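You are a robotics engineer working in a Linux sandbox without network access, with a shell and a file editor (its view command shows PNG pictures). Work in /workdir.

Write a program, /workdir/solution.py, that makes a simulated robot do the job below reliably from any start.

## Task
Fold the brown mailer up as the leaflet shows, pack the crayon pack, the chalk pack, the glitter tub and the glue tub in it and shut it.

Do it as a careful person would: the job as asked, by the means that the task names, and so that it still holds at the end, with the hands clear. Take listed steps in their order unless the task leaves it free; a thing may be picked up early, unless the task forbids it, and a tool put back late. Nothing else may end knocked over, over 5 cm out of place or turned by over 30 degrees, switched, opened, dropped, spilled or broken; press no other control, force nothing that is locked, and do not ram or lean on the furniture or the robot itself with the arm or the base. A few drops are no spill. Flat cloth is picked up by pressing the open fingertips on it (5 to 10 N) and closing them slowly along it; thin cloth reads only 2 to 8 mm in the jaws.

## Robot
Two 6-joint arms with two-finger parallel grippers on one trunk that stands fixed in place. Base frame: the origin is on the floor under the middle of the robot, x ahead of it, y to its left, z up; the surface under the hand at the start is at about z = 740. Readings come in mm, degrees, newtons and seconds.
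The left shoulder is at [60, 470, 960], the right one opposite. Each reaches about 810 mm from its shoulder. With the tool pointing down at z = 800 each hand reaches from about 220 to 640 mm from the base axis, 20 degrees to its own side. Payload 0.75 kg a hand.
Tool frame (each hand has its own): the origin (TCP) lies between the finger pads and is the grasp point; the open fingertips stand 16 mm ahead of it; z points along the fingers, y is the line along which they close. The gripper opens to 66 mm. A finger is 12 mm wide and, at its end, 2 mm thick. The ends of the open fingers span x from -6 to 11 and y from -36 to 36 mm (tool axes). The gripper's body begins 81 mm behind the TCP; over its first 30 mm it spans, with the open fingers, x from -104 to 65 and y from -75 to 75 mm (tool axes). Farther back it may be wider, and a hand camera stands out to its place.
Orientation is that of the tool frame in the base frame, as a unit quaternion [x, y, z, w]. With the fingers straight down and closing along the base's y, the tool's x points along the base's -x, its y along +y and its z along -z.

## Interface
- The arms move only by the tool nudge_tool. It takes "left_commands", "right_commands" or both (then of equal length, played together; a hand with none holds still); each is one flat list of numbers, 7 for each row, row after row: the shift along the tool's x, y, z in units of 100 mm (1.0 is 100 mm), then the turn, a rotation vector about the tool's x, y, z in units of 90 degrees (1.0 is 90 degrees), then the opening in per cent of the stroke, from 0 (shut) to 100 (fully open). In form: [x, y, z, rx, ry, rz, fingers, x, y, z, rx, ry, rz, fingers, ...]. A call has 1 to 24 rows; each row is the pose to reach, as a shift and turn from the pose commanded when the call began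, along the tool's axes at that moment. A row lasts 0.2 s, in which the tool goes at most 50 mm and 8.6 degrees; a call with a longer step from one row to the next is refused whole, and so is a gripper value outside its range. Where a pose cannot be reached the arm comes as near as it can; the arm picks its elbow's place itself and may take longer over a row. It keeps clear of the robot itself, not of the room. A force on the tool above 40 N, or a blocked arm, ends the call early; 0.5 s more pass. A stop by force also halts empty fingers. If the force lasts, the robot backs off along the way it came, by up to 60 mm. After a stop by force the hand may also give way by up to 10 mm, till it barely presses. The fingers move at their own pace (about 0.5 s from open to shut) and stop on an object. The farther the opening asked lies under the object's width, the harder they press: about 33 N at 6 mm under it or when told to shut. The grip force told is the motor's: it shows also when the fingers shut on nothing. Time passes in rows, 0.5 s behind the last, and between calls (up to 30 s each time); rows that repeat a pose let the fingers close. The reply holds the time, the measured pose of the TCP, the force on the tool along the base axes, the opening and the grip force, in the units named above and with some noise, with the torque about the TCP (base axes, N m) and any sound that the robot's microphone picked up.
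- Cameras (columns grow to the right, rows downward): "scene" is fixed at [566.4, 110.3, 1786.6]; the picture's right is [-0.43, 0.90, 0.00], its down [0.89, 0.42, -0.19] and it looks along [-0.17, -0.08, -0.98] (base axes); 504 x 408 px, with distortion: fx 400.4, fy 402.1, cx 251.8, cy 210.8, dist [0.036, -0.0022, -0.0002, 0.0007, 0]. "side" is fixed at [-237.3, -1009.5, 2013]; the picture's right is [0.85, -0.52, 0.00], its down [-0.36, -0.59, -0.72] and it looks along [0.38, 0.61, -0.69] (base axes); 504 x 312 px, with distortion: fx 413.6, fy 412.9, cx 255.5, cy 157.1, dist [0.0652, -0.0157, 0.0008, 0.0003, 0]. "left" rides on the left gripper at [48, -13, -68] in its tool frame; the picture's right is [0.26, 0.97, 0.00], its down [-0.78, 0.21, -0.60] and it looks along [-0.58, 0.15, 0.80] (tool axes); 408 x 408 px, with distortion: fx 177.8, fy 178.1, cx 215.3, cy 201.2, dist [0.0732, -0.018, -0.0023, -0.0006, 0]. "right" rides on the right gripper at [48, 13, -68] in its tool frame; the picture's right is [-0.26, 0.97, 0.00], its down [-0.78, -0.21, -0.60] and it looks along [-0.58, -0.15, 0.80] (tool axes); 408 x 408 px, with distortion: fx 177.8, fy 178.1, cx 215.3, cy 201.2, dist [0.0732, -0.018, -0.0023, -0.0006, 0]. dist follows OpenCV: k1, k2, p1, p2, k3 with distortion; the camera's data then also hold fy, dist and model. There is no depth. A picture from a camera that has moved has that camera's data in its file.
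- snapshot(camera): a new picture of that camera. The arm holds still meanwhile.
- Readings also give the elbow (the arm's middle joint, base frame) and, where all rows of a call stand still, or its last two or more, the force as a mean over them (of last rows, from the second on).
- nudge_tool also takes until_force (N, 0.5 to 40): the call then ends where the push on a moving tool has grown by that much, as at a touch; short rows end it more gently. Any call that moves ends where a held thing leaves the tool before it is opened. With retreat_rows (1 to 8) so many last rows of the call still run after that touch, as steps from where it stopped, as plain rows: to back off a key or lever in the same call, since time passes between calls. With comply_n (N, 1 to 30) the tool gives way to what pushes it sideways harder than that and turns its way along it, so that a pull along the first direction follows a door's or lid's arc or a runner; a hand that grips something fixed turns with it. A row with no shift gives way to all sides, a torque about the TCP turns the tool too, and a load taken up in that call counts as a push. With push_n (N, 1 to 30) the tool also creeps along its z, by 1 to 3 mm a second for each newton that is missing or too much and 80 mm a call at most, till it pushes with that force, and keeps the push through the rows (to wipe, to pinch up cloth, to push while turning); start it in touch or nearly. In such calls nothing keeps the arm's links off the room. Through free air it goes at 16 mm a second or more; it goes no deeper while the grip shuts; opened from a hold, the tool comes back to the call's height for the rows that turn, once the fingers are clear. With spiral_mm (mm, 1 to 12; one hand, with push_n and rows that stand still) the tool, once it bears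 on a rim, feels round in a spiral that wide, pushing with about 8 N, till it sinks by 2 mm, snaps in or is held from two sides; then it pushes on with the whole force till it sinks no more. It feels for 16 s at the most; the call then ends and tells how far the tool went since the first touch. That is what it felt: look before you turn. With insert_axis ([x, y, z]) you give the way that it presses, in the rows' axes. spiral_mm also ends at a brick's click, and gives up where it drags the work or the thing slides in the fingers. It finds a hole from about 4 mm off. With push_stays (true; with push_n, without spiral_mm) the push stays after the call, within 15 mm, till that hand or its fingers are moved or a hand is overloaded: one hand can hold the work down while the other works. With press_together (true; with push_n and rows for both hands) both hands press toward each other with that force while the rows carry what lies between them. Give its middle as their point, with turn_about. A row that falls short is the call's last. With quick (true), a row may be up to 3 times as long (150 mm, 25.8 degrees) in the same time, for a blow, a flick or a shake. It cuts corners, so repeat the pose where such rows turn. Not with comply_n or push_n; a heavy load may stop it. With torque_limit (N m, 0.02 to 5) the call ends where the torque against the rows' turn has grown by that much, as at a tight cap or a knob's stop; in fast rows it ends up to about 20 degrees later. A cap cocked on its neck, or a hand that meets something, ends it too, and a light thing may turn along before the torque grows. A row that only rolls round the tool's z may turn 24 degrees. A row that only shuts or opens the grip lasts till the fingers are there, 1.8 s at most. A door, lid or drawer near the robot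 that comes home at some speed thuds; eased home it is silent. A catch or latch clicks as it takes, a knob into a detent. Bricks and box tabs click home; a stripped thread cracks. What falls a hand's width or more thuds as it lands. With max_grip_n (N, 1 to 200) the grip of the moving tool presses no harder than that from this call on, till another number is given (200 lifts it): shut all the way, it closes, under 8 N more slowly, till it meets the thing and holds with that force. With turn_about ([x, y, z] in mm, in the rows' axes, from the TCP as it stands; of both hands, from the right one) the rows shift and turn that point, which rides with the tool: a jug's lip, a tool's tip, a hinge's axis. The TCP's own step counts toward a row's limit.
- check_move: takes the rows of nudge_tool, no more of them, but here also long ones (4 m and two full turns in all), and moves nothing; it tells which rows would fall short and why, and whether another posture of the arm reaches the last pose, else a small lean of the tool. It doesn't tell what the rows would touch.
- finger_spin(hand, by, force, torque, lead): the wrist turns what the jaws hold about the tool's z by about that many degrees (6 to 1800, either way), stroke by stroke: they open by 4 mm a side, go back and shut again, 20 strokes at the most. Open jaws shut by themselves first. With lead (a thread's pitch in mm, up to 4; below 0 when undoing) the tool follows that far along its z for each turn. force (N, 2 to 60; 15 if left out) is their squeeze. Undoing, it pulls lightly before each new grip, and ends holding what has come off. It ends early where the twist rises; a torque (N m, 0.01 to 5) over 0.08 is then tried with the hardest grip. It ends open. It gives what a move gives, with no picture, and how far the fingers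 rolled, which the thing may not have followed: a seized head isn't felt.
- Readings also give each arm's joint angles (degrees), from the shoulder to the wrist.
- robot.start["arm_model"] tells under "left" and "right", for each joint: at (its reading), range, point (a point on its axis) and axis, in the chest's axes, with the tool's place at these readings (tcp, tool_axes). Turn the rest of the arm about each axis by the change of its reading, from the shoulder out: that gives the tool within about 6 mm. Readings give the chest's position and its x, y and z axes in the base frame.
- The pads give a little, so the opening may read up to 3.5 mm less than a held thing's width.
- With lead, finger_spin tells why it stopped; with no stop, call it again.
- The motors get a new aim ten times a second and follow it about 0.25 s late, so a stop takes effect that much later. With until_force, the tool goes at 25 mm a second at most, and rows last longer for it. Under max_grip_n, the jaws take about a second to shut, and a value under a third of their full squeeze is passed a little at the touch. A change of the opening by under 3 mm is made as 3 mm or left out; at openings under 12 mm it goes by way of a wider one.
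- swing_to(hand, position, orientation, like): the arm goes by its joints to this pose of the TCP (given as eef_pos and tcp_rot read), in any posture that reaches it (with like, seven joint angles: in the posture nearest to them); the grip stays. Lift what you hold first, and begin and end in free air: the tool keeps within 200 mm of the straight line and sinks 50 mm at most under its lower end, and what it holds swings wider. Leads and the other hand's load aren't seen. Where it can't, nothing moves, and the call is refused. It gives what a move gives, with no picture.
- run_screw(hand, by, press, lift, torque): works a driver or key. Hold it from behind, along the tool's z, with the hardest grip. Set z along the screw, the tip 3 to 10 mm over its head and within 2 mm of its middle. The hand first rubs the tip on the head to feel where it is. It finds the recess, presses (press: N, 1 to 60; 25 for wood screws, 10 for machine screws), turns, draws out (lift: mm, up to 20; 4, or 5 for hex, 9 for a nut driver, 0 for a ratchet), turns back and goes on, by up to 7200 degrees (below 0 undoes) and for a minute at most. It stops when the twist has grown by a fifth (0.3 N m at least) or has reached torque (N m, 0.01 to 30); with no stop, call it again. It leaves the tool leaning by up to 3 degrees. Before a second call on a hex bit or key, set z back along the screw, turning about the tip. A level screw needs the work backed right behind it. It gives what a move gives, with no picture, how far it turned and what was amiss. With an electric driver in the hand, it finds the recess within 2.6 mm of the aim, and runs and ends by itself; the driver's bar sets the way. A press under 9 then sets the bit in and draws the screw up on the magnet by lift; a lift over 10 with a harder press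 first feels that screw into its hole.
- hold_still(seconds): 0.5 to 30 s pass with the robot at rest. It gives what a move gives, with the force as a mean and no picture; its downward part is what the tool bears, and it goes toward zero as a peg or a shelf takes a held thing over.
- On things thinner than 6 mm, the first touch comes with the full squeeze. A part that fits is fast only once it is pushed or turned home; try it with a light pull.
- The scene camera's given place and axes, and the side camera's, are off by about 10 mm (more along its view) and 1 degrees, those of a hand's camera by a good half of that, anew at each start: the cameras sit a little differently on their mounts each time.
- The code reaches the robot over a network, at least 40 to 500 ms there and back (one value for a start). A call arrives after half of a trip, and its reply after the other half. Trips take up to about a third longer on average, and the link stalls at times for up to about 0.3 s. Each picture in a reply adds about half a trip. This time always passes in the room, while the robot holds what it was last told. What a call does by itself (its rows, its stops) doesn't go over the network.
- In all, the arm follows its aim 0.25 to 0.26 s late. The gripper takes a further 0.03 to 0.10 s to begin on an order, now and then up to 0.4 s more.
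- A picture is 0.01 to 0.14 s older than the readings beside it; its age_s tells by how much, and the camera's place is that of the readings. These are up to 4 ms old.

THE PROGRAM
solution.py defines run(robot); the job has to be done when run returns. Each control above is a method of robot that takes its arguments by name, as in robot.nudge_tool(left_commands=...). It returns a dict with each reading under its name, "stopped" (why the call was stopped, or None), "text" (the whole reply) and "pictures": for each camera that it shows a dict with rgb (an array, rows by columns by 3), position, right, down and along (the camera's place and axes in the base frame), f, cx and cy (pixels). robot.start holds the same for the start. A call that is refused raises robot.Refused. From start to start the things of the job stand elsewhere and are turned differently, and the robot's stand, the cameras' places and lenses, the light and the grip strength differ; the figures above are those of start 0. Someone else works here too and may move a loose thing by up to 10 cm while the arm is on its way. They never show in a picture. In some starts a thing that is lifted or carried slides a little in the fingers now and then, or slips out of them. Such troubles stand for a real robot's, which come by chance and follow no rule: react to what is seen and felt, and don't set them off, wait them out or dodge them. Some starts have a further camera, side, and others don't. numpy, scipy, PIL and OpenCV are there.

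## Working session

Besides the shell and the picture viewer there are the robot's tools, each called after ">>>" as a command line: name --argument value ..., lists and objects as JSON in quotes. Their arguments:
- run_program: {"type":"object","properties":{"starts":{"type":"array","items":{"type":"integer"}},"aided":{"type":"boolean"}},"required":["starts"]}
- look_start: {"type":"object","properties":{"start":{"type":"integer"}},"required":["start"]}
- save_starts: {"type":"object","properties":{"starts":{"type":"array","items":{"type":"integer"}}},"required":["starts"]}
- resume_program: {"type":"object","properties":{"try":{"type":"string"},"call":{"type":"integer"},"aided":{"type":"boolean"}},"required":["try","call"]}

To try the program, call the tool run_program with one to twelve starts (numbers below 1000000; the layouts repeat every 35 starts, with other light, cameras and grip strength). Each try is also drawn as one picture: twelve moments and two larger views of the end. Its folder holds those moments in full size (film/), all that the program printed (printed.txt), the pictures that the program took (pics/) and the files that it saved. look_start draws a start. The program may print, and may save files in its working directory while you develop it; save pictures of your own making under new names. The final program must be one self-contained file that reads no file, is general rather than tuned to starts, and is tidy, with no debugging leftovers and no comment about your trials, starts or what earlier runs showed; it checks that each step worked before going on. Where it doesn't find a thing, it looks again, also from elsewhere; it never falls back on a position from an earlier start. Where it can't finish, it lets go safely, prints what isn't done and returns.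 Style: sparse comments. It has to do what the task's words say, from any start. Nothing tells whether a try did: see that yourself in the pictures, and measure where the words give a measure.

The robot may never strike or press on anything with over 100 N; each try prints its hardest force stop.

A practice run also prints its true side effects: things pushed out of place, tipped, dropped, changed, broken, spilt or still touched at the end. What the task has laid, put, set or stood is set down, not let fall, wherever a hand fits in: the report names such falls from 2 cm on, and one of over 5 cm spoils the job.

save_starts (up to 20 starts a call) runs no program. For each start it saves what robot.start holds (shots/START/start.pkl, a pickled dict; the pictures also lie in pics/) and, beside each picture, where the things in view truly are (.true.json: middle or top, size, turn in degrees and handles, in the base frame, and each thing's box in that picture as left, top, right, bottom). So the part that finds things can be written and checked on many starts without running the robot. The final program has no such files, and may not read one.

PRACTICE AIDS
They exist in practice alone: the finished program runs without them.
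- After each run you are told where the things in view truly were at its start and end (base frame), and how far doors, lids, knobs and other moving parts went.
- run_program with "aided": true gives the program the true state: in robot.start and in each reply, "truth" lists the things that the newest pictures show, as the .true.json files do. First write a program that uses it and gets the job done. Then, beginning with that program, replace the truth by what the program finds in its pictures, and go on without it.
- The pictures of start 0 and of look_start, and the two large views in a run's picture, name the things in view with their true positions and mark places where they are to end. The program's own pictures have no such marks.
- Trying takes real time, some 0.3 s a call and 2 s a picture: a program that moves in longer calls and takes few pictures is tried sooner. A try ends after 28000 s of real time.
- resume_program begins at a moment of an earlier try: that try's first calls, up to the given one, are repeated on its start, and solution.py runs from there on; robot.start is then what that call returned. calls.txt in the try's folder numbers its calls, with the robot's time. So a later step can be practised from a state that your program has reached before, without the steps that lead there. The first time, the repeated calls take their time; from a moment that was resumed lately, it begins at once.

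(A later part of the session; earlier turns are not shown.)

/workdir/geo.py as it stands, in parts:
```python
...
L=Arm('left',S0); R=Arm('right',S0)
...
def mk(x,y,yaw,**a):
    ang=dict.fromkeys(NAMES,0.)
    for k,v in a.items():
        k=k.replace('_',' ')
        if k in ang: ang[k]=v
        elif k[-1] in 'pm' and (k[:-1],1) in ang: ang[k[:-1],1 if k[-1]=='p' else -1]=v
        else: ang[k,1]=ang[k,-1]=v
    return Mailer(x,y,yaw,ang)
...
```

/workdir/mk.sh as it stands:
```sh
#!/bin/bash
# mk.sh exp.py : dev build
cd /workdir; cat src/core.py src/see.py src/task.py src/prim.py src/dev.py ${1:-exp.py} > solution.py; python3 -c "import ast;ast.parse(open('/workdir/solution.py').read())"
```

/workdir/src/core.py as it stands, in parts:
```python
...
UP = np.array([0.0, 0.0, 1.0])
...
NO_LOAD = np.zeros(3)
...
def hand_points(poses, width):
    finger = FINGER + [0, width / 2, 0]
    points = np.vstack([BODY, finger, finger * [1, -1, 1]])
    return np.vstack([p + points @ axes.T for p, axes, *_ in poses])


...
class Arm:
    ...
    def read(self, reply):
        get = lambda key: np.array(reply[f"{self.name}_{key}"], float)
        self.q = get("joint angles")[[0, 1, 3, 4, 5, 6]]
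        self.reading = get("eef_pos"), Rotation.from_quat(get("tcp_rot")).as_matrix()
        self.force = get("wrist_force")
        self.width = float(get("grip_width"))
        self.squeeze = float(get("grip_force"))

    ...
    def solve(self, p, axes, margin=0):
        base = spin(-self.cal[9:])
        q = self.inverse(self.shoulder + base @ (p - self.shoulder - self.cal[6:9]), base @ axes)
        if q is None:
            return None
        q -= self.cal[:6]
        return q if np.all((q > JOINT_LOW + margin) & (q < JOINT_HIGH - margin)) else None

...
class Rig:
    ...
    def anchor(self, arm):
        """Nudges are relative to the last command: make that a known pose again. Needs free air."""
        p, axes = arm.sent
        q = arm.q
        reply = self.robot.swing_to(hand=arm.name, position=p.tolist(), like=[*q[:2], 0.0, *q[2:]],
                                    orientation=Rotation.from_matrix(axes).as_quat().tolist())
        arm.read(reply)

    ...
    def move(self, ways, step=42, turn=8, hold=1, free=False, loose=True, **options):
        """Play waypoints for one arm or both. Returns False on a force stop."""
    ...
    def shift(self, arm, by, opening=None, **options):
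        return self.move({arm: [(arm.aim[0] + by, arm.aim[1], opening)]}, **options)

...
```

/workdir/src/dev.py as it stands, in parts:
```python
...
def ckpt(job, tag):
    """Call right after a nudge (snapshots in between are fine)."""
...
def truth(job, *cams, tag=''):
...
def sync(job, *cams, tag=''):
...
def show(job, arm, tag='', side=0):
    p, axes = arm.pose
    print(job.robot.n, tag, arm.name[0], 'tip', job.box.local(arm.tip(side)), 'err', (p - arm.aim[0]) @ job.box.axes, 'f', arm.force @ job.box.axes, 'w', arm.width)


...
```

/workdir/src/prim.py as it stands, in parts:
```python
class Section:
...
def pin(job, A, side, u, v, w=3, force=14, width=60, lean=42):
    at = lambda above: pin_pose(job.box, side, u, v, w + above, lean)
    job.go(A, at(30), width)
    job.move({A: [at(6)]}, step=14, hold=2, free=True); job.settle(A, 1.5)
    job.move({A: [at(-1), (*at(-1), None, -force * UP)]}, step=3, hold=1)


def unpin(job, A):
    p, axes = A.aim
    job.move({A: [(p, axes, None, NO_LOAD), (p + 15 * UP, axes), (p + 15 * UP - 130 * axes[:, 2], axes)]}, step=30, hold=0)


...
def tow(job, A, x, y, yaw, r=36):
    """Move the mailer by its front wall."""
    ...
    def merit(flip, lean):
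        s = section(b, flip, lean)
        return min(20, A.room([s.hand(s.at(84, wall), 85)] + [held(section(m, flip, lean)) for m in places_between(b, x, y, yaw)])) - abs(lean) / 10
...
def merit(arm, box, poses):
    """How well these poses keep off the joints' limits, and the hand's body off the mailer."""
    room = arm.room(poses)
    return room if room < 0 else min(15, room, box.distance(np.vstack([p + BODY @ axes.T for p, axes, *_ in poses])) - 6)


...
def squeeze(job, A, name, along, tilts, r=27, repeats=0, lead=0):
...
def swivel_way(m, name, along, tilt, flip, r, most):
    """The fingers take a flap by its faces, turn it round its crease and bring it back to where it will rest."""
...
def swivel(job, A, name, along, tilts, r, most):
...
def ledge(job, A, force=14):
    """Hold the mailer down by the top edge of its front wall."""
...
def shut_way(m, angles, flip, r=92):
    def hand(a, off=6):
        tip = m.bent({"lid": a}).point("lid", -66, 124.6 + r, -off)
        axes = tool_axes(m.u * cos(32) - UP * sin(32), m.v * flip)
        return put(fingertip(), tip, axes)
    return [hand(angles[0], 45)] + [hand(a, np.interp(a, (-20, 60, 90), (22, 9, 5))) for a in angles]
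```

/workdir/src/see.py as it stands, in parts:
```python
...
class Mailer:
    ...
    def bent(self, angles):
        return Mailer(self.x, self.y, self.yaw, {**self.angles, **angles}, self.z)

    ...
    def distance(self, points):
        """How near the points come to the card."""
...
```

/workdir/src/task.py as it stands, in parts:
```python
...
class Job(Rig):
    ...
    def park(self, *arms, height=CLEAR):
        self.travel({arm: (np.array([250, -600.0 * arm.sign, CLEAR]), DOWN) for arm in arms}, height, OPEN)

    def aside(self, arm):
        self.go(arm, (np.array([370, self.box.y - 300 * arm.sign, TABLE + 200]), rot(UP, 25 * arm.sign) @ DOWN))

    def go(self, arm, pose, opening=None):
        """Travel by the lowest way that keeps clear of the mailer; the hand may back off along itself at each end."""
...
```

```bash
cd /workdir; cat src/dev.py geo.py; ls old
```

```text
# ================================================================ DEV
import pickle, glob, os, time, traceback
np.set_printoptions(precision=1, suppress=True, linewidth=170)
SHORT = lambda k: ''.join(w[0] for w in k[13:].split())


class Spy:
    def __init__(s, robot):
        s.robot, s.start, s.Refused, s.n, s.last = robot, robot.start, robot.Refused, 0, robot.start
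        s.truth = {t['name']: t for t in robot.start.get('truth', [])}
        s.fresh = set(s.truth); s.log = []

    def __getattr__(s, name):
        def call(**kw):
            r = getattr(s.robot, name)(**kw)
            s.n += 1
            if 'left_eef_pos' in r: s.last = r
            if name == 'snapshot':
                s.truth.update({t['name']: t for t in r.get('truth', [])}); s.fresh |= {t['name'] for t in r.get('truth', [])}
            else: s.fresh = set()
            if r.get('stopped'): print('STOP', s.n, r['stopped'][:110])
            for line in r['text'].split('\n'):
                if not line.startswith(('clock', 'left_', 'right_', 'chest', 'left joints', 'right joints', 'taken', 'stopped in', 'stops so far', 'every row')):
                    print('  TXT', s.n, line[:200])
            return r
        return call


def freeze(x):
    if isinstance(x, Mailer): return ('Mailer', x.x, x.y, x.yaw, x.angles, x.z)
    return x


def thaw(x):
    if isinstance(x, tuple) and len(x) and isinstance(x[0], str) and x[0] == 'Mailer': return Mailer(*x[1:])
    return x


def ckpt(job, tag):
    """Call right after a nudge (snapshots in between are fine)."""
    spy = job.robot
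    job.nudge(left_commands=[0] * 6 + [float(job.left.opening * 100 / OPEN)])
    st = dict(job={k: freeze(v) for k, v in vars(job).items() if k not in ('robot', 'left', 'right', 'arms')},
              arms=[dict(vars(a)) for a in job.arms], n=spy.n, tag=tag, start=spy.start if spy.n0 == 0 else spy.first, truth=spy.truth)
    pickle.dump(st, open('ck_%09.2f_%d.pkl' % (spy.last['clock'], sum(spy.last['left_eef_pos'])), 'wb'))
    print('CKPT', tag, 'call', spy.n, 't %.0f' % spy.last['clock'])


def restore(robot):
    spy = Spy(robot); spy.n0 = 0
    job = Job(spy)
    if robot.start['clock'] < 1: return job, None
    near = lambda f: abs(float(os.path.basename(f).split('_')[1]) - robot.start['clock'])
    files = [f for f in sorted(glob.glob('/workdir/runs/*/ck_*.pkl'))[::-1] if near(f) < 3]
    sts = [pickle.load(open(f, 'rb')) for f in files]
    gap = lambda st: sum(np.abs(d['reading'][0] - a.reading[0]).sum() for d, a in zip(st['arms'], job.arms))
    st = min(sts, key=gap)
    print('resumed', st['tag'], 'gap %.1f' % gap(st))
    vars(job).update({k: thaw(v) for k, v in st['job'].items()})
    for a, d in zip(job.arms, st['arms']):
        vars(a).update(d); a.read(robot.start)
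        if 'load' not in d: a.opening *= 0.66
    spy.n = spy.n0 = st['n']; spy.first = spy.start = st['start']; spy.truth = {**st['truth'], **spy.truth}
    return job, st['tag']


def truth(job, *cams, tag=''):
    spy = job.robot
    for c in cams or ('scene',): job.look(getattr(job, c, None))
    if not spy.truth: return
    t = spy.truth['brown mailer']
    print(spy.n, tag, ' '.join(SHORT(k) + '=%.0f' % v['now'] for k, v in spy.truth.items() if k in spy.fresh and 'now' in v and abs(v['now']) > 0.5),
          '|', t['centre'], t['yaw'], t['tilt'])


def sync(job, *cams, tag=''):
    truth(job, *cams, tag=tag)
    T = job.robot.truth; t = T['brown mailer']
    angles = dict(job.box.angles)
    for k in NAMES[1:]:
        side, n = ('', k) if isinstance(k, str) else ('right ' if k[1] > 0 else 'left ', k[0])
        full = 'brown mailer ' + side + {'front': 'front wall', 'back': 'back wall', 'tuck': 'tuck flap', 'outer': 'outer wall', 'top': 'wall top', 'inner': 'inner wall', 'wing': 'lid wing'}.get(n, n)
        if full in job.robot.fresh: angles[k] = T[full]['now']
    angles['floor'] = t['tilt']
    off = getattr(job, 'off', (2, 2, 0.3))
    job.box = Mailer(t['centre'][0] + off[0], t['centre'][1] + off[1], t['yaw'] + off[2], angles)


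def show(job, arm, tag='', side=0):
    p, axes = arm.pose
    print(job.robot.n, tag, arm.name[0], 'tip', job.box.local(arm.tip(side)), 'err', (p - arm.aim[0]) @ job.box.axes, 'f', arm.force @ job.box.axes, 'w', arm.width)


LOG = []
_look = Job.look
def logged_look(job, arm=None):
    view = _look(job, arm)
    spy = job.robot
    LOG.append(dict(n=spy.n, cam=arm.name if arm else 'scene', picture=view.picture, pose=view.pose, box=freeze(job.box),
                    truth={k: spy.truth[k] for k in spy.fresh}, arms=[(a.pose, a.width) for a in job.arms]))
    return view
Job.look = logged_look


MOVES = []
_move = Rig.move
def logged_move(job, ways, **kw):
    ok = _move(job, ways, **kw)
    r = job.robot.last
    for a in ways:
        MOVES.append(dict(n=job.robot.n, arm=a.name, ok=ok, sent=a.sent, reading=a.reading, q=a.q, f=a.force, t=r[a.name + '_wrist_torque'], aim=a.aim, pose=a.pose))
    if not ok: raise Failed('force stop')
    return ok
Rig.move = logged_move


def run(robot):
    job, tag = restore(robot)
    try:
        experiment(job, tag)
    except Exception:
        print(traceback.format_exc()[-900:])
    pickle.dump(LOG, open('log.pkl', 'wb')); pickle.dump(MOVES, open('moves.pkl', 'wb'))
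# dev: collision + station search.  exec(open('geo.py').read())
import pickle
exec(open('/workdir/solution.py').read())
S0=pickle.load(open('/workdir/shots/0/start.pkl','rb'))
L=Arm('left',S0); R=Arm('right',S0)
def _box(x0,x1,y0,y1,z0,z1,d=7):
    g=np.stack(np.meshgrid(*[np.linspace(a,b,max(2,int(abs(b-a)/d)+1)) for a,b in ((x0,x1),(y0,y1),(z0,z1))],indexing='ij'),-1)
    m=np.ones(g.shape[:3],bool); m[1:-1,1:-1,1:-1]=False
    return g[m]
PARTS=dict(rail=_box(-28,28,-75,75,-110,-78),body=_box(-35,35,-30,30,-230,-110),d405=np.vstack([_box(-125,-60,-22,22,-150,-97),_box(-104,-28,-15,15,-125,-97)]),cam=_box(28,68,-25,25,-95,-68))
def finger(side,w,h0=0):
    P=[]
    for h in np.arange(h0,95,4.):
        hh=min(h,74); yi=0.1*hh; yo=np.interp(h,(0,36,56,76),(2.3,18,25,28))
        P.append(_box(-0.7-0.365*hh,9.3+0.2*hh,side*(w/2+yi),side*(w/2+yo),16-h,16-h,5))
    return np.vstack(P)
def card_dist(box,P):
    out={}
    for name,axes,origin,(corner,_,normal,_) in zip(NAMES,*box.frames(),SIDES):
        l=(P-origin)@axes
        d=np.maximum((l[:,:2]@normal.T-(corner*normal).sum(1)).max(1),0)
        out[name]=(np.hypot(d,np.maximum(np.abs(l[:,2])-2.5,0))).min()
    return out
def clear(box,pose,h0=None,thr=12):
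    p,axes,w=pose[0],pose[1],(pose[2] if len(pose)>2 else 66)
    parts=dict(PARTS)
    if h0 is not None: parts.update({'f+':finger(1,w,h0),'f-':finger(-1,w,h0)})
    s=[]
    for k,Q in parts.items():
        P=p+Q@axes.T
        if P[:,2].min()-TABLE<thr: s.append('%s/table %.0f'%(k,P[:,2].min()-TABLE))
        s+=['%s/%s %.0f'%(k,n if isinstance(n,str) else n[0]+'+-'[n[1]<0],d) for n,d in card_dist(box,P).items() if d<(thr if k[0]!='f' else 2)]
    return ', '.join(s)
def mk(x,y,yaw,**a):
    ang=dict.fromkeys(NAMES,0.)
    for k,v in a.items():
        k=k.replace('_',' ')
        if k in ang: ang[k]=v
        elif k[-1] in 'pm' and (k[:-1],1) in ang: ang[k[:-1],1 if k[-1]=='p' else -1]=v
        else: ang[k,1]=ang[k,-1]=v
    return Mailer(x,y,yaw,ang)
def stations(fn,xs=range(300,501,50),ys=(250,350,450),yaws=range(-180,180,20),arm=None):
    print('      '+' '.join('%4d'%a for a in yaws))
    for y in ys:
        for x in xs:
            r=[(arm or L).room(fn(mk(x,y,a))) for a in yaws]
            print(x,y,' '.join('%4d'%v if v>=0 else '   .' for v in r))
arm.py
ba.py
exp018.py
exp_028.py
exp_030.py
exp_031.py
exp_034.py
exp_040.py
exp_050.py
exp_053.py
exp_054.py
exp_064.py
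exp_067.py
exp_079.py
exp_wings.py
fing.py
fit0.py
lag.py
t1.py
```

```bash
cd /workdir; cat mont.py; cat runs/080_start27/printed.txt | cut -c1-220 | head -50
```

```text
import sys,glob,cv2,numpy as np,os
# mont.py run first last [scale] [cols] [camfilter]
a=sys.argv; run=sorted(glob.glob('runs/*'))[-1] if a[1]=='-' else glob.glob(f'runs/{a[1]}*')[0]
lo,hi=int(a[2]),int(a[3]); sc=float(a[4]) if len(a)>4 else 1; cols=int(a[5]) if len(a)>5 else 4; flt=a[6].split(',') if len(a)>6 else None
ims=[]
for f in sorted(glob.glob(run+'/pics/*.png'),key=lambda f:int(os.path.basename(f).split('_')[0])):
    b=os.path.basename(f); n=int(b.split('_')[0])
    if lo<=n<=hi and (not flt or b[:-4].split('_')[1] in flt):
        i=cv2.imread(f); i=(255*(i/255.)**0.75).astype(np.uint8)
        c=np.zeros((408,504 if not flt or 'scene' in flt or 'side' in flt else 408,3),np.uint8); c[:i.shape[0],:i.shape[1]]=i
        c=cv2.resize(c,None,fx=sc,fy=sc,interpolation=cv2.INTER_CUBIC); cv2.putText(c,b[:-4],(3,16),0,0.55,(0,255,255),2); ims.append(c)
while len(ims)%cols: ims.append(ims[0]*0)
cv2.imwrite('tmp/a.png',np.vstack([np.hstack(ims[i:i+cols]) for i in range(0,len(ims),cols)]))
resumed wing A gap 0.7
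tow 20.0 1 0
510 turned row=90 rwt=94 rfe=90 riw=85 fw=90 bw=90 l=-28 low=90 liw=90 lwt=90 | [399.0, 212.0, 741.0] 84.0 0
swivel ('wing', 1) 15 (45, -1)
524  rwt=94 fw=90 rlw=73 l=-27 low=90 liw=85 lwt=95 lfe=90 llw=95 tf=104 | [399.0, 209.0, 742.0] 84.0 0
527 wing rwt=94 fw=90 bw=89 rlw=36 l=-27 low=90 liw=85 lwt=95 lfe=90 llw=95 | [399.0, 209.0, 742.0] 84.0 0
squeeze ('wing', 1) 15 (30, -1, 0)
530  row=90 rwt=94 fw=90 rlw=36 l=-2 low=90 liw=85 lwt=95 llw=95 tf=104 | [399.0, 209.0, 742.0] 84.0 0
531  l tip [ 66.2  87.4 122.7] err [ 0.2 -0.6  3.3] f [-0.5 -2.8 -2.8] w 0.0
532  rwt=94 fw=90 bw=91 rlw=36 l=-13 low=90 liw=85 lwt=95 llw=95 tf=104 | [399.0, 209.0, 742.0] 84.0 0
538 wing row=90 rwt=94 rfe=90 riw=85 fw=90 bw=91 rlw=36 l=-12 llw=95 tf=104 | [398.0, 207.0, 742.0] 84.0 0
CKPT wing B call 539 t 1040
tow 20.0 1 0
549 turned rwt=94 fw=90 bw=91 rlw=36 l=-14 low=90 liw=85 lwt=94 llw=95 tf=104 | [385.0, 199.0, 741.0] -88.0 0
CKPT back call 550 t 1068
557 ledge (27, 45) r tip [ 30.5 -51.   64.9] err [ 0.5 -1.4  0.7] f [-2.5  1.1 15.4] w 0.0
15.71292811661408
561  row=90 rwt=95 riw=85 fw=91 rlw=33 l=29 liw=85 lwt=94 llw=95 tf=104 | [385.0, 199.0, 746.0] -88.0 4
565  rwt=95 riw=85 fw=91 bw=91 l=5 low=90 liw=85 lwt=94 llw=95 tf=103 | [340.0, 182.0, 742.0] -66.0 0
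565  l tip [-68.1 -13.5 118.3] err [-2.2  1.5  0.8] f [-1.1  1.2  4.3] w 0.0
568  rwt=95 riw=85 fw=91 bw=91 l=5 low=90 liw=85 lwt=94 llw=95 tf=103 | [332.0, 178.0, 742.0] -62.0 0
568  l tip [-68.  -26.8  89.7] err [-1.9  1.2  0.6] f [-0.6  1.7  4.4] w 0.0
571  row=90 rwt=95 riw=85 fw=91 bw=91 l=5 low=90 liw=85 lwt=94 llw=95 tf=103 | [329.0, 175.0, 742.0] -60.0 0
571  l tip [-68.  -30.8  69.4] err [-1.9  0.4  0.9] f [0.1 1.2 3.7] w 0.0
CKPT down call 572 t 1104
575  row=90 rwt=95 riw=85 fw=91 bw=91 l=4 low=90 liw=85 lwt=94 llw=95 tf=103 | [328.0, 174.0, 742.0] -59.0 0
575  l tip [-70.5 -35.2  61.8] err [-4.2 -3.8 -6.5] f [-0.4  1.8  2.2] w 0.0
579  row=90 rwt=95 riw=85 fw=91 bw=91 l=4 low=90 liw=85 lwt=94 llw=95 tf=103 | [327.0, 174.0, 742.0] -59.0 0
582  row=90 rwt=95 riw=85 fw=91 bw=91 l=4 low=90 liw=85 lwt=94 llw=95 tf=103 | [327.0, 174.0, 742.0] -59.0 0
585  row=90 rwt=95 riw=85 fw=91 bw=91 l=4 low=90 liw=85 lwt=94 llw=95 tf=103 | [327.0, 174.0, 742.0] -59.0 0
588  row=90 rwt=95 riw=85 fw=91 bw=91 l=4 low=90 liw=85 lwt=94 llw=95 tf=103 | [327.0, 174.0, 742.0] -59.0 0
```

```bash
cd /workdir; ls runs/080_start27/pics | head -30 | tr '\n' ' '; python3 mont.py 080 570 592 0.9 3
```

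```text
(no output)
```

View /workdir/tmp/a.png

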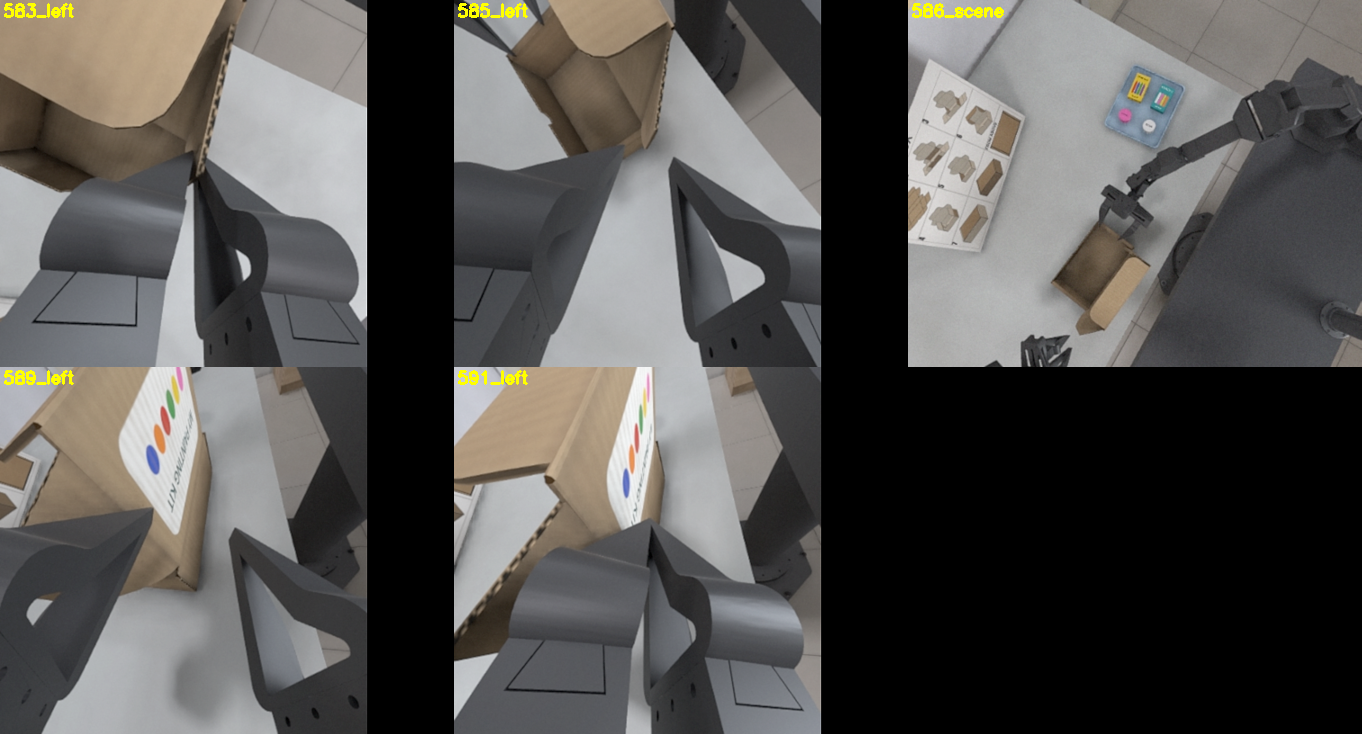

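```bash
cd /workdir; cat > tmp/s1.py <<'E'
exec(open('geo.py').read())
done=dict(front=90,back=90,outer=90,top=90,inner=90,front_ear=90,back_ear=90)
def test(m,name,label):
    print(label)
    for along,r in ((185,36),(200,36)):
      for most in (100,120,135):
        out=[]
        for tilt in (0,15,30,45,60,75):
            for flip in (1,-1):
                into,fold,leave=swivel_way(m,name,along,tilt,flip,r,most)
                room=L.room(into+fold+leave)
                if room<3: continue
                P=hand_points(fold,2)
                far=m.bent({name:-60})
                d=far.distance(hand_points(fold[6:],2))
                if d>4: out.append('%d/%d:%d,%d'%(tilt,flip,room,d))
        print(along,most,' '.join(out))
test(mk(390,200,-88,lid=-27,tuck=104,**done),('wing',-1),'A tuck folded')
test(mk(390,200,-88,lid=-27,tuck=0,**done),('wing',-1),'A tuck flat')
test(mk(385,215,85,lid=0,tuck=0,**done),('wing',1),'B tuck flat')
test(mk(398,207,84,lid=-12,tuck=104,**done),('wing',1),'B tuck folded')
E
python3 tmp/s1.py
```

```text
A tuck folded
185 100 15/1:6,25 30/-1:6,7
185 120 
185 135 
200 100 15/1:5,13
200 120 
200 135 
A tuck flat
185 100 15/1:6,32 30/-1:6,30 45/-1:29,29 60/-1:26,29 75/-1:20,12
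185 120 30/-1:7,25 45/-1:29,24 60/-1:26,8
185 135 15/1:8,19 30/1:4,19 30/-1:7,17
200 100 15/1:5,32 30/-1:9,30 45/-1:27,29 60/-1:23,29 75/-1:16,14
200 120 30/-1:10,25 45/-1:27,24 60/-1:23,8
200 135 15/1:5,20 15/-1:3,20 30/-1:10,17
B tuck flat
185 100 45/-1:17,29 60/-1:32,16
185 120 45/-1:14,24 60/-1:28,5
185 135 45/-1:10,6
200 100 45/-1:15,29 60/-1:30,17
200 120 45/-1:12,24 60/-1:26,7
200 135 45/-1:8,6
B tuck folded
185 100 30/-1:12,14
185 120 
185 135 
200 100 
200 120 
200 135 
```

```bash
cd /workdir; sed -i 's/((185,36),(200,36))/((160,28),(170,32))/; s/(100,120,135)/(100,115,125)/; s/(0,15,30,45,60,75)/(15,30,38,45,55)/' tmp/s1.py; python3 tmp/s1.py
```

```text
A tuck folded
160 100 15/1:3,24 38/-1:13,5
160 115 15/1:5,21
160 125 
170 100 15/1:4,28 30/-1:3,12
170 115 15/1:6,23 30/-1:3,5
170 125 
A tuck flat
160 100 15/1:3,24 38/-1:13,22 45/-1:24,22 55/-1:30,14
160 115 15/1:5,21 38/-1:14,19 45/-1:24,19 55/-1:30,8
160 125 38/-1:13,17 45/-1:24,14
170 100 15/1:4,28 30/-1:3,26 38/-1:16,26 45/-1:26,25 55/-1:30,22
170 115 15/1:6,24 30/-1:3,23 38/-1:16,23 45/-1:26,22 55/-1:30,17
170 125 30/-1:3,20 38/-1:16,20 45/-1:26,17 55/-1:30,4
B tuck flat
160 100 30/-1:6,23 38/-1:14,22 45/-1:21,22 55/-1:32,17
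160 115 30/-1:4,20 38/-1:13,19 45/-1:20,19 55/-1:29,9
160 125 30/-1:3,10 38/-1:11,17 45/-1:17,16
170 100 30/-1:4,26 38/-1:12,26 45/-1:19,25 55/-1:30,21
170 115 38/-1:11,23 45/-1:18,22 55/-1:27,13
170 125 38/-1:9,20 45/-1:15,19 55/-1:25,7
B tuck folded
160 100 30/-1:15,20 38/-1:24,16 45/-1:32,7
160 115 
160 125 
170 100 30/-1:14,22 38/-1:22,13 45/-1:30,6
170 115 30/-1:12,8
170 125 
```

```bash
cd /workdir; cat > tmp/s2.py <<'E'
exec(open('geo.py').read())
done=dict(front=90,back=90,outer=90,top=90,inner=90,front_ear=90,back_ear=90)
name=('wing',-1)
for x,y,yaw in ((390,200,-88),(420,200,-88),(390,200,-75),(390,200,-102),(420,150,-88),(390,260,-88)):
  m=mk(x,y,yaw,lid=-27,tuck=104,**done)
  for most in (112,):
    out=[]
    for tilt in (0,8,15,22,30):
        for flip in (1,-1):
            into,fold,leave=swivel_way(m,name,170,tilt,flip,32,most)
            room=L.room(into+fold+leave)
            if room<0: continue
            d=m.bent({name:-60}).distance(hand_points(fold[6:],2))
            if d>4: out.append('%d/%d:%d,%d'%(tilt,flip,room,d))
    print(x,y,yaw,most,' '.join(out))
m=mk(390,200,-88,lid=-27,tuck=104,**done)
for t,f in ((15,1),(15,-1)):
  into,fold,leave=swivel_way(m,name,170,t,f,32,112)
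  for p in into+fold[::2]+leave[-1:]: print(t,f,L.solve(*p[:2],-30), round(L.room([p])))
E
python3 tmp/s2.py
```

```text
390 200 -88 112 30/-1:3,6
420 200 -88 112 30/-1:5,6
390 200 -75 112 8/1:0,26
390 200 -102 112 30/-1:7,6
420 150 -88 112 15/1:3,25 15/-1:2,22 30/1:4,13 30/-1:6,6
390 260 -88 112 15/1:2,25 15/-1:4,22 22/1:1,20 22/-1:0,14 30/1:3,13 30/-1:5,6
15 1 [-16.3  44.2  95.3  65.3  93.   65.1] 24
15 1 [-9.  44.2 99.6 71.  87.2 62.8] 24
15 1 [-9.  44.2 99.6 71.  87.2 62.8] 24
15 1 [ -8.   30.2 119.7  82.7  68.   60. ] 38
15 1 [ -0.7  17.3 135.1 103.1  47.8  55.5] 39
15 1 [ 15.    8.1 142.6 143.2  25.8  38. ] 20
15 1 [  33.7    7.3  139.3 -122.8   21.8  -33.1] 16
15 1 [ 46.   15.1 126.7 -78.   43.3 -60.8] 37
15 1 [ 15.   -7.7 150.2 135.8  17.5  47.6] 11
15 -1 [ -15.9   43.5   94.7   65.7   93.3 -113.6] 25
15 -1 [  -8.6   43.5   99.    71.2   87.5 -115.8] 25
15 -1 [  -8.6   43.5   99.    71.2   87.5 -115.8] 25
15 -1 [  -7.6   29.5  118.9   82.4   68.  -118.3] 39
15 -1 [  -0.4   16.6  133.9  101.7   47.3 -122. ] 40
15 -1 [  14.9    7.4  141.3  140.3   24.2 -138.9] 18
15 -1 [  33.1    6.7  138.1 -119.8   20.5  143.1] 15
15 -1 [ 45.2  14.5 125.7 -76.9  43.1 116.9] 37
15 -1 [  14.8   -8.2  148.7  130.7   16.2 -127.2] 10
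```

```bash
cd /workdir; cat > exp.py <<'E'
def experiment(job, tag):
    L, R = job.arms
    job.anchor(L); job.anchor(R)
    steps = ['wing B', 'wing B2', 'back2']
    todo = lambda name: steps.index(tag) < steps.index(name)
    if todo('wing B2'):
        job.aside(L); pin(job, R, -1, 95, -20, 65, 16, lean=62)
        swivel(job, L, ('wing', 1), 170, (30,), 32, 115)
        sync(job, 'left', 'scene', tag='wing')
        squeeze(job, L, ('wing', 1), 178, (0, 15, 30), 30, 0, 6)
        unpin(job, R); job.anchor(R); job.park(R, height=0)
        sync(job, 'left', 'scene', tag='wing'); ckpt(job, 'wing B2')
        if job.box.angles['wing', 1] < 85: return
    if todo('back2'):
        tow(job, L, 390, 200, -88); job.aside(L); sync(job, 'left', 'scene', tag='turned'); ckpt(job, 'back2')
    ledge(job, R)
    angles = np.r_[np.linspace(job.box.angles['lid'], 42, 8), np.linspace(48, 90, 8)]
    way = max((shut_way(job.box, angles, f) for f in (1, -1)), key=lambda w: merit(L, job.box.bent({'lid': 90}), w))
    job.go(L, way[0], 0)
    job.move({L: way[1:9]}, step=15); truth(job, 'right', 'scene')
    unpin(job, R)
    for part in (way[9:12], way[12:15], way[15:]):
        job.move({L: part}, step=8); truth(job, 'right', 'scene')
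    ckpt(job, 'down')
    job.move({L: [(*L.aim, None, -10 * UP)]}); truth(job, 'right', 'scene'); show(job, L)
    job.move({L: [(*L.aim, None, NO_LOAD)]})
    for up in (10, 30, 60):
        job.shift(L, up * UP); truth(job, 'right', 'scene')
E
./mk.sh
```

```text
(no output)
```

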